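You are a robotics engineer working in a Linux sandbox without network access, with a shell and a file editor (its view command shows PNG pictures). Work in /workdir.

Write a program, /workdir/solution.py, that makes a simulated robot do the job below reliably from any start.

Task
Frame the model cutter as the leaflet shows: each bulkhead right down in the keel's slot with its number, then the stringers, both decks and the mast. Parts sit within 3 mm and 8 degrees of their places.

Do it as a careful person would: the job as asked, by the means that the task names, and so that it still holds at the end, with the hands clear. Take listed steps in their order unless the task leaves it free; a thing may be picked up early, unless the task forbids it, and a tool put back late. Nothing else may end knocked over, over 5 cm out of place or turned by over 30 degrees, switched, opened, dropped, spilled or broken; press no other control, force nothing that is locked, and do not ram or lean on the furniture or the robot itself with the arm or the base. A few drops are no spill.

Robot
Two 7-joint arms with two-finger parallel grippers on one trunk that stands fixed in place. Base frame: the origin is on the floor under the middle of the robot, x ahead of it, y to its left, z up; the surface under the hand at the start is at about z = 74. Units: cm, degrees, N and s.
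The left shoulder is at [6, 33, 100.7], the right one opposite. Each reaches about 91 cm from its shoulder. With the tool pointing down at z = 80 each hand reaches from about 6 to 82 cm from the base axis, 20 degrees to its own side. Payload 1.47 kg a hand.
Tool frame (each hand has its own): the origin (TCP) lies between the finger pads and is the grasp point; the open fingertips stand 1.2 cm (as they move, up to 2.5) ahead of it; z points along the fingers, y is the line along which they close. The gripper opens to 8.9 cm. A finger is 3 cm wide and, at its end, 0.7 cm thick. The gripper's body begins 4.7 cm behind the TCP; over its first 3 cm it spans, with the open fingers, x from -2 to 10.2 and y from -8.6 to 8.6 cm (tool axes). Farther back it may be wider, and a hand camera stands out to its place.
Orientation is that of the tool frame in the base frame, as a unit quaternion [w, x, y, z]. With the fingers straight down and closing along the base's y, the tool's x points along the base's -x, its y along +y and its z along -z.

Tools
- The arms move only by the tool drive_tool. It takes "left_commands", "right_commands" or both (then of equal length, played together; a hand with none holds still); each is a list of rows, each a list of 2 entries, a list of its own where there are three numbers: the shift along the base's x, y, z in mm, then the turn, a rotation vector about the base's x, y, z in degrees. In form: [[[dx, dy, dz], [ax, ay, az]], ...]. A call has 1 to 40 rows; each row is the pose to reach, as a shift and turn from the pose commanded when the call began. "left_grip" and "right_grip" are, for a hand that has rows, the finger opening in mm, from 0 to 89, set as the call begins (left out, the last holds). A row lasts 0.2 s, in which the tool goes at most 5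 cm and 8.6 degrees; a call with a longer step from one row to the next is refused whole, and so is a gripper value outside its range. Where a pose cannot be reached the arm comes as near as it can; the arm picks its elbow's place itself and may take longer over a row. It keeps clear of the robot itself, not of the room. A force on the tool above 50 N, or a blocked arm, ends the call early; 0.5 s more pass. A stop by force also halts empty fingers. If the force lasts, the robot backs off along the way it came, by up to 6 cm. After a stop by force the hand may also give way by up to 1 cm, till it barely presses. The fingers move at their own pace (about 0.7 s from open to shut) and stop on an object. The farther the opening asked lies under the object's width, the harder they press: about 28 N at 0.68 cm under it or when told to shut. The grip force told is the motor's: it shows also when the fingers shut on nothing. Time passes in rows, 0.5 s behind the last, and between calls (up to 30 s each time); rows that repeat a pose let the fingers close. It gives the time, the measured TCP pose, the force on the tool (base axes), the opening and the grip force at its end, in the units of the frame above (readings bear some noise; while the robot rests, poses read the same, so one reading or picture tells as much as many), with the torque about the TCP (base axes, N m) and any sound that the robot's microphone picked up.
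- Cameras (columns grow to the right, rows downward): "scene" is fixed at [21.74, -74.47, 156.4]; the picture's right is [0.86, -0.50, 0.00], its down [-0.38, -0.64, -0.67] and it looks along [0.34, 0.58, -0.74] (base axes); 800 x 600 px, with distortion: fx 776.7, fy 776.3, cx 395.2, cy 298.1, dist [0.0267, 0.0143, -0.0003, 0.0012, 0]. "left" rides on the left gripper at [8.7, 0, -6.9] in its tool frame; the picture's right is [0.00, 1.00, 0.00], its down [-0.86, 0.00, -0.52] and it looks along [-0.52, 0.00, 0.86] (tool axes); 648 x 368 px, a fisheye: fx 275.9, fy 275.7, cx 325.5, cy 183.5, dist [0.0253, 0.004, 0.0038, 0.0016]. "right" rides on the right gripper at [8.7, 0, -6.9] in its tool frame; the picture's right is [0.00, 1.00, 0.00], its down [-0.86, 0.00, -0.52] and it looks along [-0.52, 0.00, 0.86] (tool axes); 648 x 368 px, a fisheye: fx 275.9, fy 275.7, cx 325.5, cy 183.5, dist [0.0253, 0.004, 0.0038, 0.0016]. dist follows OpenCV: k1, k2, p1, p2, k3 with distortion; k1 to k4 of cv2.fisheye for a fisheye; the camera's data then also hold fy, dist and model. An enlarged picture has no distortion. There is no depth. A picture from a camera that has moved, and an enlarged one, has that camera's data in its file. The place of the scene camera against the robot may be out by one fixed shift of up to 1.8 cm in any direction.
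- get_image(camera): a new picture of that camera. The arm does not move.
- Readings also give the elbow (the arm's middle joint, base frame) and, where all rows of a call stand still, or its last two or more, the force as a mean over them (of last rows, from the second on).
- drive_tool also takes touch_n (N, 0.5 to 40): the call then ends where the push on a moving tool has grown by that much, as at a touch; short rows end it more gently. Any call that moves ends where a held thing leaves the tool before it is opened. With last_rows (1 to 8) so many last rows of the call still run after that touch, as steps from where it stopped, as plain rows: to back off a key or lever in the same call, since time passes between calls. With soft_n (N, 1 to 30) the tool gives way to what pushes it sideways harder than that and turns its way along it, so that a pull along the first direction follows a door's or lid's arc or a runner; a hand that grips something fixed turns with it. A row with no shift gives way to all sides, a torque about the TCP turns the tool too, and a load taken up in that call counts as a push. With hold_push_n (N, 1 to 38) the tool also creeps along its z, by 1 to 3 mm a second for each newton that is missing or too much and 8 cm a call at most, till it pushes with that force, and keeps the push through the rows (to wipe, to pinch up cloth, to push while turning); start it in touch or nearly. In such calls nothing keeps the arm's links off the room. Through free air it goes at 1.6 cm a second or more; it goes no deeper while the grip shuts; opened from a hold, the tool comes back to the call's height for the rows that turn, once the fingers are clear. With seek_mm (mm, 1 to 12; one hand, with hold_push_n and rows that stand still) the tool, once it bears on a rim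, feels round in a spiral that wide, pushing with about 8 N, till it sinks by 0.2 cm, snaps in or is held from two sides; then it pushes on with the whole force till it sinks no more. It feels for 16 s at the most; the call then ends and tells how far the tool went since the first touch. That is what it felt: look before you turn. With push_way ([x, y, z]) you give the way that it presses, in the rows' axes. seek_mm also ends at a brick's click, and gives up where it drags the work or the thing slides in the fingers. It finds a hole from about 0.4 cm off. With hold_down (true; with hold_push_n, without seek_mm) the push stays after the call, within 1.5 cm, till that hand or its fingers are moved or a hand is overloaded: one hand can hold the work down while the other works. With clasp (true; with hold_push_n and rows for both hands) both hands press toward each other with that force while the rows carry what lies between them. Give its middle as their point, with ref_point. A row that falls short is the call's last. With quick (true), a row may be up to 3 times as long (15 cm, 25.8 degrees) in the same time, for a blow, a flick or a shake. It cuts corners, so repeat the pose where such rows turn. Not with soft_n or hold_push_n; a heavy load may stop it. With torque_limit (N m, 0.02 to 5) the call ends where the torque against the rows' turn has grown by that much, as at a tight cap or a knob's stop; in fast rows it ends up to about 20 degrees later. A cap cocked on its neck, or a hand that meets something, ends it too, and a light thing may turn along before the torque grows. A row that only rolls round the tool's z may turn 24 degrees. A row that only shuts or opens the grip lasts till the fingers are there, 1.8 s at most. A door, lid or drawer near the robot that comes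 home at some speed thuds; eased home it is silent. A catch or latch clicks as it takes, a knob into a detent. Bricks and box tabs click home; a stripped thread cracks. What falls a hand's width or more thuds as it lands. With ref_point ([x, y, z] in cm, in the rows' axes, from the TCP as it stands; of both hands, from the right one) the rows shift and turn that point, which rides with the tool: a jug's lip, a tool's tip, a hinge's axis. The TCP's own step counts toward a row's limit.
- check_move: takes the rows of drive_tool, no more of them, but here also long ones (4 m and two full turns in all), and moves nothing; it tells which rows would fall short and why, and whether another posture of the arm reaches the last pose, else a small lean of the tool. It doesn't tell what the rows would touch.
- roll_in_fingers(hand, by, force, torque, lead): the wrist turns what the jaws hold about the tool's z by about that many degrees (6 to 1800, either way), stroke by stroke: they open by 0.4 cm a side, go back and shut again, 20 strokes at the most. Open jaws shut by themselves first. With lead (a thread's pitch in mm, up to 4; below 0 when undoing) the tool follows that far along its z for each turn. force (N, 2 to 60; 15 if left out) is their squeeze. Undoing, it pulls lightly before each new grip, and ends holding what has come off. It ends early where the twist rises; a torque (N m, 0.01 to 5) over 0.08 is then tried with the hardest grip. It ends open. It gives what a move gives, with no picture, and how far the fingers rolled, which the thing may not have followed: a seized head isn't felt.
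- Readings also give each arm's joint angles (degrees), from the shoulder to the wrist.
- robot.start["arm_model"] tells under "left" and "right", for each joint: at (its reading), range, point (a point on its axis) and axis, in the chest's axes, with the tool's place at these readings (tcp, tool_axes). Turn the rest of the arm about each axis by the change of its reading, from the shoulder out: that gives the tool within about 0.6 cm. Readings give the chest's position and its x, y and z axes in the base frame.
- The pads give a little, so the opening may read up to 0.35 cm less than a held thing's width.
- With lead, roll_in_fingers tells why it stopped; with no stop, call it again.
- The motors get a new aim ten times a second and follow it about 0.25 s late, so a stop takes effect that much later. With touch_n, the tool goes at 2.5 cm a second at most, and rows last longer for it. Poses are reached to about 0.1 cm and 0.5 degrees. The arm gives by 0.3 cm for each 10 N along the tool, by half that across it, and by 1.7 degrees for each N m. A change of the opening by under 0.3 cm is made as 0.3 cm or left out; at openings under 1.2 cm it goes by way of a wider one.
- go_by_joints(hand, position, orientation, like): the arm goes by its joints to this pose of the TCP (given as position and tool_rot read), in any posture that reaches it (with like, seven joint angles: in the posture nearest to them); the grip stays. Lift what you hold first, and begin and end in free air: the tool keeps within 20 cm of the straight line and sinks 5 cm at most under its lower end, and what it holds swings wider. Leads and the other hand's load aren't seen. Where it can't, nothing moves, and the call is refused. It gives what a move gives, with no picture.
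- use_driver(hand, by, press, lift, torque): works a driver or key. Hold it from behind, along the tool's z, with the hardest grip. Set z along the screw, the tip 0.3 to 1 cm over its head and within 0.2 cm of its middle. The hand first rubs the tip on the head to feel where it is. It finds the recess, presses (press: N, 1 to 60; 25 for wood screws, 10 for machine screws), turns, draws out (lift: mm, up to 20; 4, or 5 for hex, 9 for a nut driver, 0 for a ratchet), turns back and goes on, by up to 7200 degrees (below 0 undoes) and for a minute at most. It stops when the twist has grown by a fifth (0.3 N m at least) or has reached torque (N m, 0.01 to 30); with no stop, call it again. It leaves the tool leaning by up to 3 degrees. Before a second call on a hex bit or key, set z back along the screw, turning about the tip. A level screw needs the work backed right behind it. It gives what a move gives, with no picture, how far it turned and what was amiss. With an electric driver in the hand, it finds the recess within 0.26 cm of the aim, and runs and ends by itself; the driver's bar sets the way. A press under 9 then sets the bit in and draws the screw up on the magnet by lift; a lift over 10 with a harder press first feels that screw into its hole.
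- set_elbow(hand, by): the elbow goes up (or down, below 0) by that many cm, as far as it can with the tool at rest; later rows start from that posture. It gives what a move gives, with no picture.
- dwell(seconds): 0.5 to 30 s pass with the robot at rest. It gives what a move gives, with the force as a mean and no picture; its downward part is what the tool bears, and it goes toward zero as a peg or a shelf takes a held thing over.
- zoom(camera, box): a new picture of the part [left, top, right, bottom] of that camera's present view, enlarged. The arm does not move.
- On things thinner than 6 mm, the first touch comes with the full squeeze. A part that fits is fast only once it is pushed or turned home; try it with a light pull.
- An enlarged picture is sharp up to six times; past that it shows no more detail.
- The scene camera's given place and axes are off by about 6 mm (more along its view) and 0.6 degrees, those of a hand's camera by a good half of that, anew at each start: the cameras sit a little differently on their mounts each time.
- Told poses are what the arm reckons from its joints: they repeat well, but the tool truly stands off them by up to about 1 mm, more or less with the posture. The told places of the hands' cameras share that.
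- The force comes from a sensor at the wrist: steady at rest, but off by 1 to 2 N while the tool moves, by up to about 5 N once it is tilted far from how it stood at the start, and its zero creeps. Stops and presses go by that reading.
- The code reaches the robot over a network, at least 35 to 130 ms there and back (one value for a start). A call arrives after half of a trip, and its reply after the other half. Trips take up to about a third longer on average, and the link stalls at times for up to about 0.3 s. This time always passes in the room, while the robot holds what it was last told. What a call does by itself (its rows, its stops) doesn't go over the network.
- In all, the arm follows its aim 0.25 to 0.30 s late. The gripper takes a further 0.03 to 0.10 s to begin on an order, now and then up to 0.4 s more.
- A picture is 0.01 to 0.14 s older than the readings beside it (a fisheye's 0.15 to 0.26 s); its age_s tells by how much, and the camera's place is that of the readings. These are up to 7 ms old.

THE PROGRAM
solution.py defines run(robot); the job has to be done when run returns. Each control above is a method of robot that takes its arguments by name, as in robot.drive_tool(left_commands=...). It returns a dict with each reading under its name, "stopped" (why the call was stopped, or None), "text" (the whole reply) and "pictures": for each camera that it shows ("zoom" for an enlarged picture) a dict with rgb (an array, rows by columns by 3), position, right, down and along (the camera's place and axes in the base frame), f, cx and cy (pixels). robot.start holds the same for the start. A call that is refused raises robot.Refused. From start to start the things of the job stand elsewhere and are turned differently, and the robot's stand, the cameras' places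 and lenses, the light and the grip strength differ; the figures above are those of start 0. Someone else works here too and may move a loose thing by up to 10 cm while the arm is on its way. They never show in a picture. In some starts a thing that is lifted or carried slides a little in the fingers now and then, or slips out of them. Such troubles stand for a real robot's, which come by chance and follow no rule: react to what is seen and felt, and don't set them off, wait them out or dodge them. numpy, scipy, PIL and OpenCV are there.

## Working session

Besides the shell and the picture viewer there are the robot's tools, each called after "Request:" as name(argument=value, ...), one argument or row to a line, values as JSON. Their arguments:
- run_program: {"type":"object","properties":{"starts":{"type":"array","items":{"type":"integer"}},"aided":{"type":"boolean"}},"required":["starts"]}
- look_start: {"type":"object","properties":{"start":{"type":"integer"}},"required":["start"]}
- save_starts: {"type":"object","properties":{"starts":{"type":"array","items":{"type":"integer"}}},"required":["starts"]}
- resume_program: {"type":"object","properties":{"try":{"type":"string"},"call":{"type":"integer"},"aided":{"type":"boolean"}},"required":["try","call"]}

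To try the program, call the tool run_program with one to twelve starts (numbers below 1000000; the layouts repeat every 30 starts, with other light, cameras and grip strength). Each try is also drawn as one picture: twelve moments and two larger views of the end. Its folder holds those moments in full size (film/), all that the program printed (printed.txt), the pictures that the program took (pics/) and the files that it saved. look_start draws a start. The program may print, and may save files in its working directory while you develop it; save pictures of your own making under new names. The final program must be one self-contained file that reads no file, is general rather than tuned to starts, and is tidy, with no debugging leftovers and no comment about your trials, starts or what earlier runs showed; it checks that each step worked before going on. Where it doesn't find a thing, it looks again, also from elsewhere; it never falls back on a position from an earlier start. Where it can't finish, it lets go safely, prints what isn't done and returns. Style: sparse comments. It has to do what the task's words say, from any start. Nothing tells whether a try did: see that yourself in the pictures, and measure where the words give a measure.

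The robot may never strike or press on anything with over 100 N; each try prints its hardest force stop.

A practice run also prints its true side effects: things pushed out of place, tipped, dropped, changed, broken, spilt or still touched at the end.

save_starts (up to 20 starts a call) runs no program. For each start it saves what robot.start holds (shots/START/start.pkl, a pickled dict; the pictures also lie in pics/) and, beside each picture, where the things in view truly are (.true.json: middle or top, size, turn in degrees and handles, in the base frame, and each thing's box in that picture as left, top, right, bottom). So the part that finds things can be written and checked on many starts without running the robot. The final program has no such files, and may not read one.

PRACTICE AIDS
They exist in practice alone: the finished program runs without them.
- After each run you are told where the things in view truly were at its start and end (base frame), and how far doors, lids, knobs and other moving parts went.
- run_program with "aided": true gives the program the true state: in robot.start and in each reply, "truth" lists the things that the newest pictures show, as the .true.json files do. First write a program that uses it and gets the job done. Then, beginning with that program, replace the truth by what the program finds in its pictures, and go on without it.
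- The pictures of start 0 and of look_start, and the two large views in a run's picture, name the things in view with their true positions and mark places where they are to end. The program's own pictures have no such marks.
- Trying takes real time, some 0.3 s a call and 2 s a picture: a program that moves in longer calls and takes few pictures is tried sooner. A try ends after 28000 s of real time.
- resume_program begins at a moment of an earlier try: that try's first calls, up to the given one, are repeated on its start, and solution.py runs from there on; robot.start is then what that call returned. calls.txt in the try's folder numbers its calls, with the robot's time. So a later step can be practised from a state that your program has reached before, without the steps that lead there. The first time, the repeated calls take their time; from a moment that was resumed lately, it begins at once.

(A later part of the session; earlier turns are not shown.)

```bash
cd /workdir && ls && wc -l src/*.py && cat src/a_geom.py src/b_models.py
```

```text
dev
old
pics
runs
shots
solution.py
src
start0
   255 src/a_geom.py
   113 src/b_models.py
   448 src/c_view.py
   189 src/d_arm.py
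   187 src/e_things.py
   160 src/f_bench.py
   252 src/g_survey.py
   137 src/h_plan.py
   159 src/h_push.py
   371 src/i_build.py
  2271 total
"""Frames the model cutter: nine bulkheads, two stringers, both decks and the mast.

Every part has an edge model that is fitted to the hand cameras' pictures. Units: cm, degrees, N.
"""
import contextlib
import functools
import itertools

import cv2
import numpy as np
from scipy.optimize import least_squares, linear_sum_assignment
from scipy.spatial import cKDTree
from scipy.spatial.transform import Rotation

X, Y, Z = np.eye(3)


# ---------------------------------------------------------------- rigid motions

def first_item(pair):
    return pair[0]


def vec(*values):
    return np.array(values, float)


def unit(v):
    return v / (np.linalg.norm(v, axis=-1, keepdims=True) + 1e-12)


def shift(x=0.0, y=0.0, z=0.0):
    pose = np.eye(4)
    pose[:3, 3] = x, y, z
    return pose


def turn(axis, degrees=1.0):
    pose = np.eye(4)
    pose[:3, :3] = cv2.Rodrigues(np.radians(degrees) * np.asarray(axis, float))[0]
    return pose


def twist(x):
    """Shift x[:3] and rotation vector x[3:], in degrees, as a pose."""
    pose = turn(x[3:6])
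    pose[:3, 3] = x[:3]
    return pose


def frame_of(origin, axes):
    pose = shift(*origin)
    pose[:3, :3] = Rotation.from_matrix(np.array(axes, float).T).as_matrix()
    return pose


def turned(pose, rotation):
    """The pose turned about its own origin by a rotation given in the base's axes."""
    result = pose.copy()
    result[:3, :3] = rotation[:3, :3] @ pose[:3, :3]
    return result


def inverse(pose):
    result = np.eye(4)
    result[:3, :3] = pose[:3, :3].T
    result[:3, 3] = -pose[:3, :3].T @ pose[:3, 3]
    return result


def apply(pose, points):
    return np.asarray(points, float) @ pose[:3, :3].T + pose[:3, 3]


def rotvec(pose):
    return np.degrees(Rotation.from_matrix(pose[:3, :3]).as_rotvec())


def flat(x, y, z, yaw):
    return shift(x, y, z) @ turn(Z, yaw)


def heading(direction):
    return float(np.degrees(np.arctan2(direction[1], direction[0])))


def wrap(degrees):
    return (degrees + 180) % 360 - 180


def angle_between(a, b):
    return float(np.degrees(np.arccos(np.clip(unit(a) @ unit(b), -1, 1))))


def swivel(a, b):
    """The least rotation that turns one direction into another."""
    return turn(unit(np.cross(a, b)), angle_between(a, b))


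def about(point, rotation):
    return shift(*point) @ rotation @ shift(*-np.asarray(point))


def overlay(points, targets):
    """The level motion that lays points of the plane onto their targets."""
    a, b = (np.array(group) @ (1, 1j) for group in (points, targets))
    spin = np.exp(1j * np.angle(np.vdot(a - a.mean(), b - b.mean())))
    move = b.mean() - spin * a.mean()
    return flat(move.real, move.imag, 0, np.degrees(np.angle(spin)))


def gap(a, b):
    """Distance and angle between two poses."""
    return np.linalg.norm(a[:3, 3] - b[:3, 3]), np.linalg.norm(rotvec(inverse(a) @ b))


# ---------------------------------------------------------------- edge models

PLANES = {"xy": np.eye(4), "xz": turn(X, 90), "yz": turn(Z, 90) @ turn(X, 90)}


def rectangle(x0, x1, y0, y1):
    return [(x0, y0), (x1, y0), (x1, y1), (x0, y1)]


def circle(x, y, radius, corners=16):
    angles = np.arange(corners) * 2 * np.pi / corners
    return np.c_[x + radius * np.cos(angles), y + radius * np.sin(angles)]


def mirrored(half):
    return list(half) + [(-x, y) for x, y in reversed(list(half))]


def anticlockwise(outline):
    a = np.array(outline, float)
    b = np.roll(a, -1, axis=0)
    return a if np.sum(a[:, 0] * b[:, 1] - a[:, 1] * b[:, 0]) > 0 else a[::-1]


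class Shape:
    """Prisms that hide things, and points along the edges that show in pictures.

    A row of `edges` holds a point, the edge's direction and the normals of its two faces.
    """

    def __init__(self, spacing=0.2, least=1, mahogany=False):
        self.spacing, self.least, self.mahogany = spacing, least, mahogany
        self.edges = np.zeros((0, 4, 3))
        self.solids = []

    def _edge(self, a, b, first, second, weight=1):
        count = max(self.least, round(weight * np.linalg.norm(b - a) / self.spacing))
        rows = np.empty((count, 4, 3))
        rows[:, 0] = a + (np.arange(count)[:, None] + 0.5) / count * (b - a)
        rows[:, 1:] = unit(b - a), first, second
        return rows

    def _take(self, rows, pose):
        rows = rows @ pose[:3, :3].T
        rows[:, 0] += pose[:3, 3]
        self.edges = np.concatenate([self.edges, rows])

    def prism(self, outline, low, high, plane="xy", rims=(-1, 1), sides=1):
        outline = anticlockwise(outline)
        self.solids.append((PLANES[plane], outline, low, high))
        a = np.c_[outline, np.zeros(len(outline))]
        b = np.roll(a, -1, axis=0)
        out = np.cross(unit(b - a), Z)
        rows = [np.zeros((0, 4, 3))]
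        for k in range(len(a)):
            for side in rims:
                level = Z * (high if side > 0 else low)
                rows.append(self._edge(a[k] + level, b[k] + level, side * Z, out[k]))
            if sides:
                rows.append(self._edge(a[k] + Z * low, a[k] + Z * high, out[k - 1], out[k], sides))
        self._take(np.concatenate(rows), PLANES[plane])
        return self

    def block(self, outline, low, high, plane="xy"):
        return self.prism(outline, low, high, plane, rims=(), sides=0)

    def mark(self, outline, pose):
        """An outline drawn on the face whose frame is `pose`."""
        a = np.c_[outline, np.zeros(len(outline))]
        self._take(np.concatenate([self._edge(p, q, Z, Z) for p, q in zip(a, np.roll(a, -1, axis=0))]), pose)
        return self

    def add(self, other, pose=np.eye(4), edges=True):
        self.solids += [(pose @ frame, outline, low, high) for frame, outline, low, high in other.solids]
        if edges:
            self._take(other.edges, pose)
        return self

    def across(self, axis):
        """The shape with only those edges that run across the axis."""
        shape = Shape().add(self)
        shape.edges = self.edges[np.abs(self.edges[:, 1] @ axis) < 0.5]
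        return shape

    def corners(self):
        return np.concatenate([apply(frame, np.c_[outline, np.full(len(outline), level)])
                               for frame, outline, low, high in self.solids for level in (low, high)])

    def surface(self, spacing=0.45):
        """Points all over the solids."""
        points = []
        for frame, outline, low, high in self.solids:
            rim = np.concatenate([np.linspace(a, b, int(np.linalg.norm(b - a) / spacing) + 1, endpoint=False)
                                  for a, b in zip(outline, np.roll(outline, -1, axis=0))])
            grid = itertools.product(*[np.arange(a, b, spacing) for a, b in zip(outline.min(0), outline.max(0))])
            face = [point for point in grid if cv2.pointPolygonTest(np.float32(outline), point, False) > 0]
            layers = [(rim, z) for z in np.linspace(low, high, int((high - low) / spacing) + 2)]
            points += [apply(frame, np.c_[layer, np.full(len(layer), z)])
                       for layer, z in layers + [(face, low), (face, high)] if len(layer)]
        return np.concatenate(points)

    def hides(self, points, eye):
        """Which points cannot be seen from the eye."""
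        hidden = np.zeros(len(points), bool)
        for frame, outline, low, high in self.solids:
            back = inverse(frame)
            start = apply(back, points)
            ray = apply(back, eye) - start + 1e-9
            t0 = (np.r_[outline.min(0), low] - start) / ray
            t1 = (np.r_[outline.max(0), high] - start) / ray
            enter = np.maximum(np.minimum(t0, t1).max(1), 0)
            leave = np.minimum(np.maximum(t0, t1).min(1), 1)
            near = np.flatnonzero((enter < leave) & ~hidden)
            if not len(near):
                continue
            a = (start[near] + (enter[near, None] + 1e-6) * ray[near])[:, None, :2]
            d = ((leave - enter)[near, None] * ray[near])[:, None, :2]
            side, to = np.roll(outline, -1, axis=0) - outline, outline - a
            det = d[..., 0] * side[:, 1] - d[..., 1] * side[:, 0] + 1e-15
            along = (to[..., 0] * side[:, 1] - to[..., 1] * side[:, 0]) / det
            across = (to[..., 0] * d[..., 1] - to[..., 1] * d[..., 0]) / det
            crossed = (across >= 0) & (across < 1) & (along > 0)
            hidden[near] = (crossed.sum(1) % 2 == 1) | (crossed & (along < 1)).any(1)
        return hidden

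    def seen(self, eye):
        """The rows of `edges` that show from the eye."""
        edges = self.edges
        ray = unit(eye - edges[:, 0])
        first, second = (ray * edges[:, 2]).sum(1), (ray * edges[:, 3]).sum(1)
        bend = (edges[:, 2] * edges[:, 3]).sum(1)
        rim = first * second <= 0
        crease = (np.minimum(first, second) > 0.13) & ((bend < 0.85) | (bend > 0.99999))
        edges = edges[(rim | crease) & (np.abs((ray * edges[:, 1]).sum(1)) < 0.95)]
        return edges[~self.hides(lifted(edges), eye)]


def lifted(edges):
    return edges[:, 0] + 0.01 * (edges[:, 2] + edges[:, 3])


# ---------------------------------------------------------------- the kit

TABLE = 74.0
DECK_LEVEL = 9.2

# Number: width, height and fullness of the section.
BULKHEADS = {1: (4.8, 5.6, 1.3), 2: (7.2, 6.1, 1.55), 3: (9.0, 6.4, 1.9), 4: (10.0, 6.4, 2.3), 5: (10.6, 6.4, 2.5),
             6: (10.3, 6.4, 2.3), 7: (9.6, 6.3, 1.95), 8: (8.4, 6.0, 1.7), 9: (6.6, 5.5, 1.5)}

# Outlines of the numbers on the keel's board, in tenths of a millimetre.
DIGITS = {
    1: "-16,101 -68,69 -74,29 -25,67 -16,63 -17,-77 -21,-84 -71,-81 -71,-111 70,-111 72,-106 75,-81 26,-84 23,-78 "
       "24,103",
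    2: "-37,97 -61,78 -70,57 -77,44 -35,43 -21,69 5,72 23,63 29,39 19,18 -62,-59 -74,-83 -77,-111 68,-111 71,-106 "
       "73,-77 -16,-79 -32,-76 -14,-57 42,-10 59,10 67,31 66,64 52,86 30,98 -1,103",
    3: "-15,104 -47,95 -65,77 -76,53 -70,49 -36,47 -27,67 -10,74 7,73 19,65 26,48 22,26 6,15 -25,14 -25,-21 -17,-17 "
       "10,-20 25,-30 31,-45 28,-65 14,-78 -7,-81 -27,-74 -41,-49 -65,-52 -86,-48 -65,-87 -47,-102 -22,-110 11,-111 "
       "47,-101 69,-73 69,-33 51,-11 23,-3 60,21 66,55 58,79 40,95 17,103",
    4: "16,65 16,46 16,-36 11,-38 -54,-39 -48,-33 | 12,102 6,99 -82,-36 -83,-60 -78,-67 13,-66 17,-71 15,-110 "
       "21,-110 56,-113 52,-64 85,-70 83,-36 54,-40 54,98 49,102",
    5: "-62,102 -69,-17 -32,-15 -12,0 15,-1 33,-20 35,-50 26,-71 5,-81 -23,-76 -36,-54 -80,-56 -68,-77 -54,-96 "
       "-29,-109 9,-111 40,-103 61,-86 74,-62 75,-17 61,11 36,28 -2,32 -31,13 -26,69 -21,74 63,73 63,78 67,102",
    6: "-4,-3 21,-9 33,-34 29,-63 17,-76 5,-80 -10,-79 -25,-68 -33,-41 -28,-15 | 11,103 -26,98 -53,77 -69,41 -74,-3 "
       "-71,-45 -59,-79 -37,-102 -8,-111 24,-109 47,-98 63,-79 72,-48 68,-11 47,15 21,24 -8,23 -36,2 -38,11 -28,52 "
       "-12,70 13,71 30,52 69,55 57,76 42,93",
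    7: "64,102 -62,102 -75,107 -72,74 -73,69 13,69 35,72 -27,-31 -44,-107 -39,-111 -5,-111 0,-107 4,-70 21,-15 70,69 "
       "72,104",
    8: "-11,-13 16,-15 32,-31 32,-66 16,-84 -16,-84 -32,-68 -35,-37 -26,-22 | -16,75 10,76 27,63 28,28 12,13 -13,14 "
       "-28,28 -29,59 | -14,103 -49,91 -67,69 -70,43 -63,21 -36,0 -64,-18 -74,-40 -74,-64 -66,-84 -49,-100 -20,-110 "
       "20,-110 53,-98 72,-72 72,-32 56,-10 33,-3 65,25 68,59 56,83 33,99",
    9: "-6,72 17,67 32,37 27,5 2,-8 -21,-2 -33,20 -32,51 -21,66 | -15,102 -43,93 -62,76 -72,53 -72,10 -56,-20 "
       "-30,-35 7,-34 40,-6 29,-51 21,-69 4,-80 -20,-79 -34,-58 -70,-62 -65,-77 -47,-101 -21,-110 8,-111 38,-100 "
       "61,-70 71,-28 70,32 61,64 46,87 21,100",
}


def slot_of(number):
    return 4.0 * number - 20


def cut(middle, width, mouth, floor):
    """A chamfered slot in an outline that runs to the right."""
    left, right, throat = middle - width / 2, middle + width / 2, mouth - 0.225
    return [(left - 0.15, mouth), (left, throat), (left, floor), (right, floor), (right, throat), (right + 0.15, mouth)]


def keel_shape():
    """x runs from the bow to the stern; the origin is under the middle of the board."""
    bow = [(-15.5, 1.6), (-17.25, 2.0), (-19.0, 3.2), (-20.2, 5.6), (-20.7, 9.2), (-19.0, 9.2), (-17.6, 7.0)]
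    slots = [corner for number in BULKHEADS for corner in cut(slot_of(number), 0.536, 7.0, 5.0)]
    stern = [(17.6, 7.0), (18.6, 9.2), (20.0, 9.2), (20.0, 8.0), (18.5, 1.6)]
    shape = Shape().prism(bow + slots + stern, -0.25, 0.25, "xz")
    shape.prism(rectangle(-21.5, 21.5, -6.79, 6.79), 0, 1.48, rims=(1,), sides=0)
    shape.block(rectangle(-15.2, 18.2, -1.2, 1.2), 1.4, 2.4)
    shape.prism(rectangle(-2.8, -1.2, -0.8, 0.8), 7.0, 8.6).mark(circle(-2, 0, 0.45), shift(z=8.6))
    for number, text in DIGITS.items():
        for loop in text.split("|"):
            outline = np.array([pair.split(",") for pair in loop.split()], float) / 100
            shape.mark(outline, shift(slot_of(number), -5.2, 1.62))
    return shape


def bulkhead_shape(number):
    """The origin is the middle of the top edge; y is across the faces."""
    width, height, fullness = BULKHEADS[number]
    angles = np.linspace(0, np.pi / 2, 9)
    side = zip(0.8 + (width / 2 - 0.8) * np.cos(angles) ** (2 / fullness), -height * np.sin(angles) ** (2 / fullness))
    notch = cut(2.8, 0.87, 0, -0.7) if 3 <= number <= 7 else []
    slot = [(0.418, -height), (0.268, 0.225 - height), (0.268, -4.2)]
    shape = Shape(0.15).prism(mirrored(notch + list(side) + slot), -0.25, 0.25, "xz", sides=3)
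    if number in (2, 8):
        shape.prism(rectangle(-0.9, 0.9, -0.25, 0.25), 0, 0.4, rims=())
        shape.mark(rectangle(-0.8, 0.8, -0.15, 0.15), shift(z=0.6))
    return shape


def rack_shape():
    shape = Shape(0.3, mahogany=True)
    shape.prism(rectangle(-17.49, 17.49, -6.18, 6.18), 0, 0.74, rims=(1,), sides=0)
    for row, side in itertools.product((-4.8, 0, 4.8), (-1, 1)):
        shape.prism(rectangle(-17, 17, row + 0.33 * side, row + 0.9 * side), 0.7, 2.26, rims=(1,), sides=0)
    shape.prism(rectangle(17.5, 20.4, 3.4, 6.2), 0, 0.74, rims=(1,), sides=0)
    return shape.prism(circle(19, 4.8, 0.9), 0.7, 3.4, rims=(1,))


def rack_seams():
    """The rack's fainter edges: round its base and along the feet of its rails."""
    shape = Shape(0.3).mark(rectangle(-17.49, 17.49, -6.18, 6.18), shift(z=0.02))
    for row, side in itertools.product((-4.8, 0, 4.8), (-1, 1)):
        shape.mark(rectangle(-17.02, 17.02, row + 0.31 * side, row + 0.92 * side), shift(z=0.76))
    return shape


def stringer_shape():
    return Shape(0.35, 10, mahogany=True).prism(rectangle(-9.5, 9.5, -0.4, 0.4), 0, 1.4)


def deck_shape(half_outline, house):
    """x points to the stern; the origin is in the underside."""
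    outline = half_outline + [(x, -y) for x, y in reversed(half_outline)]
    shape = Shape(0.15).prism(outline, 0, 0.3, rims=(1,), sides=0).mark(outline, turn(X, 180))
    shape.prism(rectangle(house - 1.85, house + 1.85, -1.4, 1.4), 0.3, 1.8)
    for x, y in itertools.product(house + vec(-0.925, 0, 0.925), (-0.6, 0.6)):
        shape.mark(rectangle(x - 0.25, x + 0.25, y - 0.4, y + 0.4), shift(z=1.82))
    return shape


def mast_shape():
    """The origin is the middle of the foot."""
    shape = Shape(0.3).prism(circle(0, 0, 0.4, 24), 0, 11.6, rims=(-1,))
    return shape.block(circle(0, 0, 0.35), 11.6, 13).prism(circle(0, 0, 0.31, 24), 13, 15, rims=(1,))
```

```bash
cd /workdir && cat src/c_view.py src/d_arm.py
```

```text
# ---------------------------------------------------------------- pictures and model fitting

LOOSE = vec(1.5, 1.5, 1.5, 12, 12, 12)


def sample(image, uv):
    uv = np.asarray(uv, np.float32)
    count = uv.size // 2
    padded = np.zeros((-(-max(count, 1) // 1024) * 1024, 2), np.float32)
    padded[:count] = uv.reshape(-1, 2)
    values = cv2.remap(image, padded.reshape(-1, 1024, 2), None, cv2.INTER_LINEAR)
    return values.reshape(len(padded), -1)[:count].reshape(uv.shape[:-1] + image.shape[2:])


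def pixels(lens, local):
    """Projects points given in the camera's frame."""
    if lens.get("model") == "fisheye":
        radius = np.hypot(local[..., 0], local[..., 1]) + 1e-9
        angle = np.arctan2(radius, local[..., 2])
        scale = angle * (1 + sum(k * angle ** (2 * n + 2) for n, k in enumerate(lens["dist"]))) / radius
    else:
        scale = 1 / np.maximum(local[..., 2], 1e-3)
    return np.stack([lens["cx"] + lens["f"] * local[..., 0] * scale,
                     lens["cy"] + lens.get("fy", lens["f"]) * local[..., 1] * scale], -1)


def redness(rgb):
    """High for mahogany; low for the mat, the table and the pale wood."""
    r, g, b = np.moveaxis(np.log(rgb + 6), -1, 0)
    return r - 1.6 * g + 0.6 * b


def warmth(rgb):
    """High for wood; low for the mat, for paper and for paint."""
    return np.log((rgb[..., 0] + 3) / (rgb[..., 2] + 3))


def timber(rgb, hues):
    """Where the colour is that of wood with a redness in this range; glare bleaches it."""
    return (warmth(rgb) > np.where(rgb[..., 0] > 248, 0.33, 0.68)) & (redness(rgb) > hues[0]) & (redness(rgb) < hues[1])


def camera_frame(picture):
    return frame_of(picture["position"], [picture["right"], picture["down"], picture["along"]])


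class View:
    """One picture of a hand camera. `mount` is the camera's true pose in its told frame."""

    def __init__(self, picture, told, mount, screen):
        self.picture, self.told, self.mount, self.screen = picture, told, mount, screen
        self.rgb = picture["rgb"].astype(np.float32)
        smooth = cv2.GaussianBlur(self.rgb, (0, 0), 0.8)
        self.du = cv2.Scharr(smooth, cv2.CV_32F, 1, 0, scale=1 / 32)
        self.dv = cv2.Scharr(smooth, cv2.CV_32F, 0, 1, scale=1 / 32)
        self.grain = max(0.35, float(np.median(np.linalg.norm(self.du[::3, ::3], axis=2))))
        self.blanked = np.zeros(self.rgb.shape[:2], np.uint8)

    @property
    def pose(self):
        return self.told @ self.mount

    def project(self, points):
        return pixels(self.picture, apply(inverse(self.pose), points))

    def covers(self, uv, margin=5):
        rows, columns = self.rgb.shape[:2]
        inside = np.all((uv > margin) & (uv < (columns - 1 - margin, rows - 1 - margin)), -1)
        if self.picture.get("model") == "fisheye":
            inside &= np.hypot(uv[..., 0] - self.picture["cx"], uv[..., 1] - self.picture["cy"]) < 0.46 * columns
        return inside & (sample(self.blanked, uv) == 0)

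    def blank(self, shape):
        """Leaves the edges of this shape out of all later matching."""
        edges, _, _ = self.trace(shape, np.eye(4))
        starts, ends = (self.project(edges[:, 0] + side * edges[:, 1]).round().astype(int) for side in (-0.15, 0.15))
        for start, end in zip(starts.tolist(), ends.tolist()):
            cv2.line(self.blanked, start, end, 255, round(self.picture["f"] / 150))
        self.du[self.blanked > 0] = self.dv[self.blanked > 0] = 0

    def edges_of(self, hues):
        """The gradients beside wood of these hues, squared as complex numbers and in units of the grain."""
        wood = cv2.medianBlur(np.uint8(timber(cv2.blur(self.rgb, (3, 3)), hues)), 7)
        return ((self.du + 1j * self.dv) ** 2).sum(2) / self.grain ** 2 * cv2.dilate(wood, np.ones((7, 7), np.uint8))

    def shows(self, points, others=None):
        shown = self.covers(self.project(points))
        for screen in (self.screen, others):
            if screen is not None:
                shown[shown] = ~screen.hides(points[shown], self.pose[:3, 3])
        return shown

    def trace(self, shape, pose, others=None):
        """The shape's edges that show here: their rows, pixels and normals in the picture."""
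        edges = shape.seen(apply(inverse(pose), self.pose[:3, 3]))
        edges = edges[self.shows(apply(pose, lifted(edges)), others)]
        uv = self.project(apply(pose, edges[:, 0]))
        along = unit(self.project(apply(pose, edges[:, 0] + 0.01 * edges[:, 1])) - uv)
        return edges, uv, along[:, ::-1] * (1, -1)

    def strength(self, uv, normal):
        """Contrast across an edge of this direction, in units of the picture's grain."""
        du, dv = sample(self.du, uv), sample(self.dv, uv)
        nu, nv = normal[..., :1].astype(np.float32), normal[..., 1:].astype(np.float32)
        across = np.linalg.norm(du * nu + dv * nv, axis=-1)
        along = np.linalg.norm(dv * nu - du * nv, axis=-1)
        return np.maximum(across - along, 0) / self.grain

    def snap(self, uv, normal, reach):
        """How far along its normal each point is from an edge of the picture, and how clear that edge is."""
        steps = np.arange(-reach - 0.5, reach + 1, 0.5)
        profile = self.strength(uv[:, None] + steps[:, None] * normal[:, None], normal[:, None])
        before, here, after = profile[:, :-2], profile[:, 1:-1], profile[:, 2:]
        clear = here ** 2 / (here ** 2 + 16) * ((here >= before) & (here > after) & (here > 2))
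        rank = clear * (here + 1e-3) ** 0.25 * np.exp(-(steps[1:-1] / reach) ** 2)
        best = (np.arange(len(uv)), rank.argmax(1))
        fraction = 0.5 * (after - before)[best] / (2 * here - before - after + 1e-6)[best]
        return steps[1:-1][best[1]] + 0.5 * np.clip(fraction, -1, 1), clear[best]


def solve(residuals, x, prior, scale):
    """Robust Gauss-Newton; residuals(x) gives the misses in pixels and their weights."""
    for _ in range(5):
        miss, weight = residuals(x)
        slope = np.stack([(residuals(x + 1e-4 * e)[0] - miss) / 1e-4 for e in np.eye(len(x))], 1)
        weight = weight / (1 + (miss / scale) ** 2) ** 2 * 0.1
        normal = slope.T @ (slope * weight[:, None]) + np.diag(prior ** -2.0)
        x = x - np.linalg.solve(normal, slope.T @ (weight * miss) + x * prior ** -2.0)
    return x


def pairs(view, shape, pose, others, reach):
    edges, uv, normal = view.trace(shape, pose, others)
    offset, weight = view.snap(uv, normal, reach)
    return edges[:, 0], normal, (uv * normal).sum(1) + offset, weight


def fit(views, shape, pose, freedom, others=None, reaches=(6, 3, 2)):
    """Moves the pose onto the pictures' edges; `freedom` is the spread allowed in each of its six ways."""
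    freedom = np.asarray(freedom, float)
    ways = np.eye(6)[freedom > 0]
    x = np.zeros(len(ways))
    for reach in reaches:
        found = [pairs(view, shape, pose @ twist(x @ ways), others, reach) for view in views]

        def residuals(x):
            moved = pose @ twist(x @ ways)
            return (np.concatenate([(view.project(apply(moved, points)) * normal).sum(1) - target
                                    for view, (points, normal, target, _) in zip(views, found)]),
                    np.concatenate([weight for *_, weight in found]))

        x = solve(residuals, x, freedom[freedom > 0], reach / 2)
    return pose @ twist(x @ ways)


def support(views, shape, pose, others=None, within=1.0):
    """The share of the shape's edges that the pictures bear out, and how many were looked for."""
    hits = []
    for view in views:
        _, uv, normal = view.trace(shape, pose, others)
        offset, weight = view.snap(uv, normal, max(within, 2))
        hits.append((np.abs(offset) < within) & (weight > 0.3))
    hits = np.concatenate(hits)
    return hits.sum() / max(len(hits), 30), len(hits)


def hand_eye(found, shape, pose):
    """The camera's mount and the shape's level pose that explain its fitted poses, and the mean miss in cm."""
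    seen = [view.trace(shape, fitted)[0][::10, 0] for view, fitted in found]

    def misses(x):
        return np.concatenate([apply(view.told @ twist(x[:6]) @ inverse(view.pose) @ fitted, points)
                               - apply(pose @ flat(x[6], x[7], 0, x[8]), points)
                               for (view, fitted), points in zip(found, seen)])

    x = least_squares(lambda x: np.r_[misses(x).ravel(), 0.3 * x[:6]], np.zeros(9)).x
    return twist(x[:6]), pose @ flat(x[6], x[7], 0, x[8]), np.linalg.norm(misses(x), axis=1).mean()


def nearby(views, shape, pose, moves, others=None, count=3):
    """The poses, among these moves of the given one, whose edges lie best on the pictures'."""
    poses, places, strengths = pose @ np.array([twist(move) for move in moves]), [], []
    for view in views:
        edges, _, normal = view.trace(shape, pose, others)
        some = slice(None, None, 1 + len(edges) // 250)
        points, normal = edges[some, 0], normal[some]
        uv = view.project(points @ poses[:, :3, :3].transpose(0, 2, 1) + poses[:, None, :3, 3])
        places.append(uv)
        strengths.append(np.max([view.strength(uv + side * normal, normal) for side in (-1.5, 0, 1.5)], 0))
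    uv, strength = np.concatenate(places, 1), np.concatenate(strengths, 1)
    score, best = (strength / (strength + 6)).sum(1), []
    while len(best) < count and score.max() > 3:
        best.append(score.argmax())
        score[np.linalg.norm(uv - uv[best[-1]], axis=2).mean(1) < 4] = 0
    return [poses[k] for k in best] or [pose]


def match(views, shape, pose, moves, freedom, others=None, count=3, reaches=(6, 3, 2)):
    """The best fit that begins at one of these moves of the pose: its support and the pose."""
    guesses = nearby(views, shape, pose, moves, others, count)
    poses = [fit(views, shape, guess, freedom, others, reaches) for guess in guesses]
    return max(((support(views, shape, pose, others)[0], pose) for pose in poses), key=first_item)


def settle(views, shape, pose, moves, freedom, others=None, reaches=(6, 3, 2)):
    """Like `match`, but it leaves the given pose only for a clearly better one."""
    still = match(views, shape, pose, np.zeros((1, 6)), freedom, others, 1, reaches)
    moved = match(views, shape, pose, moves, freedom, others, 4, reaches)
    return moved if moved[0] > still[0] + 0.06 else still


def lattice(*ways):
    """All moves made of one value for each of the six ways."""
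    return np.array(list(itertools.product(*[np.atleast_1d(way) for way in ways])), float)


def spread(limit, step):
    return np.arange(-round(limit / step), round(limit / step) + 1) * step


def edge_maps(image):
    """How clearly an edge runs through each cell, for normals 15 degrees apart."""
    dx, dy = (cv2.Scharr(image, cv2.CV_32F, *way, scale=1 / 32) for way in ((0, 1), (1, 0)))
    xx, xy, yy = (dx * dx).sum(2), (dx * dy).sum(2), (dy * dy).sum(2)
    maps = []
    for angle in np.radians(np.arange(0, 180, 15)):
        c, s = float(np.cos(angle)), float(np.sin(angle))
        across = np.abs(xx * c * c + 2 * xy * c * s + yy * s * s)
        strength = np.maximum(np.sqrt(across) - 1.5 * np.sqrt(np.abs(xx + yy - across)), 0)
        clear = cv2.dilate(strength / (strength + 8), np.ones((2, 2), np.uint8))
        maps.append(clear - 0.5 * cv2.blur(clear, (15, 15)))
    return maps * 2


def mahogany_maps(image, cell):
    """How clearly mahogany ends in each cell, for outward normals 15 degrees apart."""
    red = cv2.GaussianBlur(redness(image), (0, 0), 0.7)
    maps = []
    for angle in np.radians(np.arange(0, 360, 15)):
        inside, outside = (cv2.warpAffine(red, np.c_[np.eye(2), offset / cell * vec(np.sin(angle), np.cos(angle))],
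                                          red.shape[::-1]) for offset in (0.4, -0.9))
        maps.append(np.tanh((inside - outside) / 0.15))
    return maps


def sweep(view, shape, rest, region, others=None, count=5):
    """Likely poses of a shape that lies as `rest`, anywhere in the region and turned any way."""
    lying = Shape().add(shape, rest)
    edges = lying.edges[(lying.edges[:, 2:, 2].max(1) > 0.99) & ~lying.hides(lifted(lying.edges), 1000 * Z)]
    normals = np.cross(edges[:, 1], Z)
    normals *= np.where((normals * edges[:, 2:].sum(1)).sum(1) < 0, -1, 1)[:, None]
    chosen = np.random.default_rng(0).permutation(len(edges))
    if shape.mahogany:
        chosen = chosen[~lying.hides((edges[:, 0] + normals)[chosen] * (1, 1, 0), 1000 * Z)]
    points, normals = edges[chosen[:120], 0], normals[chosen[:120]]
    radius = np.linalg.norm(points[:, :2], axis=1).max()
    cell = np.clip(radius / 40, 0.17, 0.4)
    rim = int(radius / cell) + 2
    xs, ys = (np.arange(low - rim * cell, high + rim * cell, cell) for low, high in region)
    bands, maps = np.round(points[:, 2] / 0.8), {}
    for band in set(bands):
        ground = np.stack(np.broadcast_arrays(xs[:, None], ys[None], np.median(points[bands == band, 2])), -1)
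        image = cv2.GaussianBlur(sample(view.rgb, view.project(ground)), (0, 0), 0.5)
        coarse = ground[1::3, 1::3]
        free = view.shows(coarse.reshape(-1, 3), others).reshape(coarse.shape[:2]).astype(np.float32)
        free = cv2.resize(cv2.erode(free, np.ones((3, 3), np.uint8)), image.shape[1::-1])
        maps[band] = [layer * free for layer in (mahogany_maps(image, cell) if shape.mahogany else edge_maps(image))]
    size = len(xs) - 2 * rim, len(ys) - 2 * rim
    peaks = []
    for yaw in np.arange(0, 360, np.degrees(2 * cell / radius)):
        corners = np.round(apply(turn(Z, yaw), points)[:, :2] / cell).astype(int) + rim
        bins = np.round((np.degrees(np.arctan2(normals[:, 1], normals[:, 0])) + yaw) / 15).astype(int) % 24
        score = np.zeros(size, np.float32)
        for (i, j), band, k in zip(corners, bands, bins):
            score += maps[band][k][i:i + size[0], j:j + size[1]]
        for _ in range(3):
            i, j = np.unravel_index(score.argmax(), size)
            peaks.append((score[i, j] / len(points), xs[i + rim], ys[j + rim], yaw))
            score[max(i - rim, 0):i + rim, max(j - rim, 0):j + rim] = 0
    best = []
    for score, x, y, yaw in sorted(peaks, reverse=True):
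        if len(best) < count and all(np.hypot(x - a, y - b) > radius or abs(wrap(yaw - c)) > 20 for _, a, b, c in best):
            best.append((score, x, y, yaw))
    return [(score, flat(x, y, 0, yaw) @ rest) for score, x, y, yaw in best]


def sphere(count, symmetries):
    """Directions all round, without those from which a shape with these symmetries looks the same."""
    k = np.arange(count) + 0.5
    z = 1 - 2 * k / count
    kept = np.zeros((0, 3))
    for direction in np.c_[np.sqrt(1 - z * z) * np.cos(2.4 * k), np.sqrt(1 - z * z) * np.sin(2.4 * k), z]:
        if all((kept @ symmetry[:3, :3] @ direction).max(initial=-1) < 1 - 3.5 / count for symmetry in symmetries):
            kept = np.r_[kept, [direction]]
    return kept


def clear_edges(view, hues, uv, size):
    """How clearly an edge of such wood runs within `size` pixels of these, for normals 15 degrees apart."""
< truncated lines 302-346 >
....5) + 1j * (rim + columns.start + 0.5)
                score = np.zeros(possible.shape, np.int16)
                for layer, i, j in zip(layers, cells.real.astype(int).tolist(), cells.imag.astype(int).tolist()):
                    score += layer[i:i + len(score), j:j + score.shape[1]]
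                score *= possible
                best = np.unravel_index(score.argmax(), score.shape)
                peaks.append((score[best] * bulk, rays[rows, columns][best], far, roll, facing))
    poses = []
    for _, ray, far, roll, facing in sorted(peaks, key=first_item, reverse=True)[:3000]:
        pose = turned(camera, swivel(camera[:3, 2], ray)) @ shift(z=far) @ turn(Z, roll) @ facing @ shift(*-middle)
        alike = [other for known_ray, other in poses if known_ray @ ray > np.cos(1.5 / distance)]
        if len(alike) < 5 and all(gap(pose, other)[1] > 25 for other in alike):
            poses.append((ray, pose))
        if len(poses) == count:
            break
    return [pose for _, pose in poses]


def evidence(views, shape, pose, others, within=1.5):
    share, count = support(views, shape, pose, others, within)
    return (share - 0.3) * count


def plate_poses(views, part, point, others):
    """Poses of a plate, lying any way round, that pictures from several sides may agree on."""
    shape = part.shape
    for view in views:
        poses = [fit([view], shape, pose, LOOSE, None, (12, 6, 3)) for pose in scan(view, part, point)]
        for pose in sorted(poses, key=lambda pose: -evidence([view], shape, pose, None))[:6]:
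            ray = pose[:3, :3].T @ unit(apply(pose, part.middle) - view.pose[:3, 3])
            for other in views:
                if other is not view:
                    guess = nearby([other], shape, pose, spread(4, 0.1)[:, None] * np.r_[ray, 0, 0, 0], None, 1)[0]
                    yield fit(views, shape, guess, LOOSE, others, (12, 6, 3, 2))


class Strips:
    """How clearly a strip of wood runs along each line of an enlarged picture, by the line's angle and offset."""

    def __init__(self, view, hues, halves):
        self.view, self.centre, self.reach = view, (len(view.rgb) - 1) / 2 * (1 + 1j), len(view.rgb)
        gradients = view.edges_of(hues)
        v, u = np.nonzero(np.abs(gradients) > 9)
        points, gradients = u + 1j * v - self.centre, gradients[v, u]
        sizes, votes = np.abs(gradients), np.zeros((720, 2 * self.reach), np.float32)
        for k, spin in enumerate(np.exp(-1j * np.radians(np.arange(720) / 2))):
            near = (gradients * spin ** 2).real > 0.96 * sizes
            offsets = np.round((points[near] * spin).real).astype(int) + self.reach
            votes[k] = np.bincount(offsets, sizes[near] / (sizes[near] + 25), 2 * self.reach)
        self.score = np.max([np.minimum(np.roll(votes, half, 1), np.roll(votes, -half, 1)) for half in halves], 0)
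        self.score = cv2.GaussianBlur(self.score, (0, 0), 1)

    def along(self, starts, ends):
        """The scores of the lines through these pairs of points in space."""
        a, b = (self.view.project(points) @ (1, 1j) - self.centre for points in (starts, ends))
        angle = np.angle(1j * (b - a)) % (2 * np.pi)
        return sample(self.score, np.stack([(a * np.exp(-1j * angle)).real + self.reach, 2 * np.degrees(angle)], -1))

    def best(self, count):
        """The clearest strips, each as the normal of its plane through the camera."""
        score, lens = self.score[:360].copy(), self.view.picture
        for _ in range(count):
            angle, offset = np.unravel_index(score.argmax(), score.shape)
            score[max(angle - 5, 0):angle + 6, max(offset - 7, 0):offset + 8] = 0
            ends = self.centre + (offset - self.reach + 1j * vec(-150, 150)) * np.exp(1j * np.radians(angle / 2))
            rays = np.c_[ends.real - lens["cx"], ends.imag - lens["cy"], [lens["f"]] * 2]
            yield self.view.pose[:3, :3] @ unit(np.cross(*rays))


def rod_lines(strips, point, slopes, count):
    """Lines with these slopes that pass near the point and along a strip in each picture, as frames with x along them."""
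    slopes, offsets, lines = np.radians(slopes)[:, None, None], spread(9, 0.15)[:, None], []
    for own in strips:
        for normal in own.best(12):
            flatwise = unit(np.cross(Z, normal))
            ways = np.cos(slopes) * flatwise + np.sin(slopes) * np.cross(normal, flatwise)
            middles = point - (point - own.view.pose[:3, 3]) @ normal * normal + offsets * np.cross(normal, ways)
            score = np.sum([np.sqrt(strip.along(middles - 4 * ways, middles + 4 * ways)) for strip in strips], 0)
            best = np.unravel_index(score.argmax(), score.shape)
            way = ways[best[0], 0]
            lines.append((score[best], frame_of(middles[best], [way, unit(np.cross(Z, way)), unit(Z - way[2] * way)])))
    kept = []
    for _, line in sorted(lines, key=first_item, reverse=True):
        if all(np.abs(apply(inverse(line) @ other, [-6 * X, 6 * X])[:, 1:]).max() > 0.4 for other in kept):
            kept.append(line)
    return kept[:count]


def rod_poses(views, part, point, others):
    """Poses of a rod, lying any way round, that pictures from several sides may agree on."""
    shape, axis, strips = part.shape, part.axis, []
    for view in views:
        scale = view.picture["f"] / np.linalg.norm(point - view.pose[:3, 3])
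        strips.append(Strips(view, part.hues, range(int(0.3 * scale), int(1.0 * scale))))
    lines = rod_lines(strips, point, spread(27, 0.6), 10) + rod_lines(strips, point, 90.3 + spread(63, 1), 4)
    for line, spin in itertools.product(lines, (np.eye(4), turn(Z, 180) if part.painted.any() else turn(X, 90))):
        pose = line @ spin @ swivel(axis, X) @ shift(*-part.middle)
        for within in (5, 1.5):
            pose = max((pose @ shift(*x * axis) for x in spread(15, 1.5)),
                       key=lambda pose: evidence(views, shape, pose, None, within))
            pose = fit(views, shape, pose, LOOSE * (1 - np.r_[axis, 0, 0, 0]), others, (8, 4))
        pose = nearby(views, shape, pose, spread(2.5, 0.05)[:, None] * np.r_[axis, 0, 0, 0], others, 1)[0]
        yield fit(views, shape, pose, LOOSE, others, (6, 3, 2))


# ---------------------------------------------------------------- the arms

class Trouble(Exception):
    """A step has not worked."""


class NoWay(Trouble):
    """A move cannot be made from here."""


class Deferred(Trouble):
    """There is no use in trying this part again at once."""


class Chain:
    """An arm's joints. The third stays at zero, which keeps the elbow up."""

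    def __init__(self, model, chest):
        self.rest = np.array(model["at"])
        self.limits = np.array(model["range"])
        self.points = apply(chest, model["point"])
        self.axes = unit(np.array(model["axis"]) @ chest[:3, :3].T)
        self.tool = chest @ frame_of(model["tcp"], model["tool_axes"])

    def forward(self, angles):
        pose, points, axes = np.eye(4), [], []
        for point, axis, change in zip(self.points, self.axes, angles - self.rest):
            points.append(apply(pose, point))
            axes.append(pose[:3, :3] @ axis)
            step = turn(axis, change)
            step[:3, 3] = point - step[:3, :3] @ point
            pose = pose @ step
        return pose @ self.tool, np.array(points), np.array(axes)

    def posture(self, goal):
        """Joint angles for this pose of the tool, or None where the arm would be near a limit or its wrist low."""
        shoulder = self.points[0]
        wrist = goal[:3, 3] - 24.7 * goal[:3, 2] - shoulder
        if np.linalg.norm(wrist) > 73:
            return None
        angles = vec(-np.sign(shoulder[1]) * heading(wrist), 10, 0, 100, 0, 70, 0)
        free = [0, 1, 3, 4, 5, 6]
        for step in range(40):
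            pose, points, axes = self.forward(angles)
            error = np.r_[goal[:3, 3] - pose[:3, 3], 20 * np.radians(rotvec(goal @ inverse(pose)))]
            if step == 0:
                angles[6] += np.degrees(error[3:] @ axes[6] / 20)
                continue
            if np.abs(error).max() < 0.02:
                angles[6] = wrap(angles[6])
                room = np.minimum(angles - self.limits[:, 0], self.limits[:, 1] - angles)
                return angles if room.min() > 8 and angles[3] > 32 and points[5, 2] > TABLE + 13.5 else None
            slope = np.hstack([np.cross(axes, pose[:3, 3] - points), 20 * axes]).T[:, free]
            change = np.degrees(np.linalg.solve(slope.T @ slope + 0.5 * np.eye(6), slope.T @ error))
            angles[free] += change * min(1, 20 / np.abs(change).max())
        return None


def downward(yaw, lean=0.0):
    """Fingers down; a lean above zero swings them away from the camera's side."""
    return turn(Z, yaw) @ turn(Y, 180 - lean)


def tip_length(opening):
    """How far the fingers end ahead of the TCP; they swing on links."""
    return np.sqrt(5.5 ** 2 - (opening / 2 - 0.9) ** 2) - 3.0


def hand_boxes(opening):
    """The hand as boxes in the tool frame, rows of lower and upper corners; the last eight are the fingers."""
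    tip, inner = tip_length(opening), opening / 2
    boxes = [((-4.5, -6, -30), (4.5, 6, -7.7)), ((-6.2, -2.2, -13), (11.7, 2.2, -7.7)), ((6, -2, -7.7), (11.7, 2, -5.8)),
             ((-2, -5.7, -7.7), (3.6, 5.7, -4.7)), ((-1.6, -inner - 4.4, -9), (1.6, inner + 4.4, -4.7))]
    for width, back, front in ((0.72, tip - 0.7, tip), (1.3, tip - 3.2, tip - 0.6), (3.0, tip - 5, tip - 3.2),
                               (4.4, -4.7, tip - 5)):
        boxes += [((-1.55, inner, back), (1.55, inner + width, front)),
                  ((-1.55, -inner - width, back), (1.55, -inner, front))]
    return np.array(boxes)


def blocks(boxes):
    shape = Shape()
    for low, high in boxes:
        shape.block(rectangle(low[0], high[0], low[1], high[1]), low[2], high[2])
    return shape


class Arm:
    def __init__(self, robot, side, readings):
        self.robot, self.side, self.readings = robot, side, readings
        chest = frame_of(readings["chest position"], readings["chest axes"])
        self.chain = Chain(readings["arm_model"][side], chest)
        self.shoulder, self.mount = self.chain.points[0], np.eye(4)
        self.aim = self.pose
        self.lens = readings["pictures"][side]
        self.eye = inverse(self.pose) @ camera_frame(self.lens)

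    @property
    def pose(self):
        w, x, y, z = self.readings[self.side + "_tool_rot"]
        return frame_of(self.readings[self.side + "_position"], Rotation.from_quat([x, y, z, w]).as_matrix().T)

    @property
    def angles(self):
        return np.array(self.readings[self.side + "_joint angles"])

    @property
    def opening(self):
        return self.readings[self.side + "_gripper_width"]

    @property
    def force(self):
        return np.array(self.readings[self.side + "_ft_force"])

    @property
    def holding(self):
        return self.opening > 0.15

    def reaches(self, *poses):
        return all(self.chain.posture(pose) is not None for pose in poses)

    def call(self, control, **arguments):
        try:
            reply = getattr(self.robot, control)(**arguments)
        except self.robot.Refused as refusal:
            raise NoWay(f"the robot refused a move: {refusal}") from refusal
        self.readings.update(reply)
        return reply

    def drive(self, rows, goal, opening=None, **options):
        """Plays rows of six numbers and tells why they stopped, if they did."""
        options[self.side + "_commands"] = [[(10 * row[:3]).tolist(), row[3:].tolist()] for row in rows]
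        if opening is not None:
            options[self.side + "_grip"] = float(np.clip(10 * opening, 0, 89))
        stopped = self.call("drive_tool", **options)["stopped"]
        distance, angle = gap(self.pose, goal)
        self.aim = self.pose if stopped or distance > 0.3 or angle > 1.5 else goal
        return stopped

    def move(self, goal, pace=2.5, settle=2, **options):
        """Goes straight to the pose, by `pace` cm a row."""
        while True:
            start = self.aim
            change = np.r_[goal[:3, 3] - start[:3, 3], rotvec(goal @ inverse(start))]
            count = int(np.ceil(max(np.linalg.norm(change[:3]) / pace, np.linalg.norm(change[3:]) / 7, 1)))
            rows = [change * k / count for k in range(1, count + 1)]
            if count + settle <= 40:
                return self.drive(rows + [change] * settle, goal, **options)
            stopped = self.drive(rows[:30], shift(*rows[29][:3]) @ turned(start, turn(rows[29][3:])), **options)
            if stopped:
                return stopped

    def grip(self, opening):
        return self.drive([np.zeros(6)] * 2, self.aim, opening)

    def swing(self, goal, angles):
        """Goes to the pose by the joints, through free air; a wide arc is taken in two legs."""
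        postures = np.linspace(self.angles, angles, 9)
        path = np.array([self.chain.forward(posture)[0][:3, 3] for posture in postures])
        bulge = np.linalg.norm(path - np.linspace(path[0], path[-1], 9), axis=1).max()
        if bulge > 16 or path[:, 2].min() < path[[0, -1], 2].min() - 3.5:
            return self.swing(self.chain.forward(postures[4])[0], postures[4]) or self.swing(goal, angles)
        x, y, z, w = Rotation.from_matrix(goal[:3, :3]).as_quat().tolist()
        stopped = self.call("go_by_joints", hand=self.side, position=goal[:3, 3].tolist(), orientation=[w, x, y, z],
                            like=angles.tolist())["stopped"]
        self.aim = self.pose if stopped or gap(self.pose, goal)[0] > 0.3 else goal
        return stopped

    def facing(self, point, distance, attitude):
        """The pose of the tool, turned as `attitude`, that has the point in the middle of the picture."""
        return shift(*(point - attitude[:3, :3] @ apply(self.eye, distance * Z))) @ turned(np.eye(4), attitude)

    def look(self, points=None):
        """A picture, enlarged to these points if there are any."""
        if points is None:
            picture = self.call("get_image", camera=self.side)["pictures"][self.side]
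        else:
            uv = pixels(self.lens, apply(inverse(self.pose @ self.eye @ self.mount), points))
            rows, columns = self.lens["rgb"].shape[:2]
            half = np.clip(np.ptp(uv, axis=0).max() / 2 + 12, 60, 150)
            middle = np.clip((uv.min(0) + uv.max(0)) / 2, half, (columns - half, rows - half))
            box = np.r_[middle - half, middle + half].astype(int).tolist()
            picture = self.call("zoom", camera=self.side, box=box)["pictures"]["zoom"]
        fingers = blocks(hand_boxes(self.opening)[-8:] + ((-0.1, -0.06, 0), (0.1, 0.06, 0.1)))
        told = camera_frame(picture)
        told[:3, 3] += self.pose[:3, 3] - (told @ inverse(self.eye))[:3, 3]
        return View(picture, told, self.mount, Shape().add(fingers, self.pose))
```

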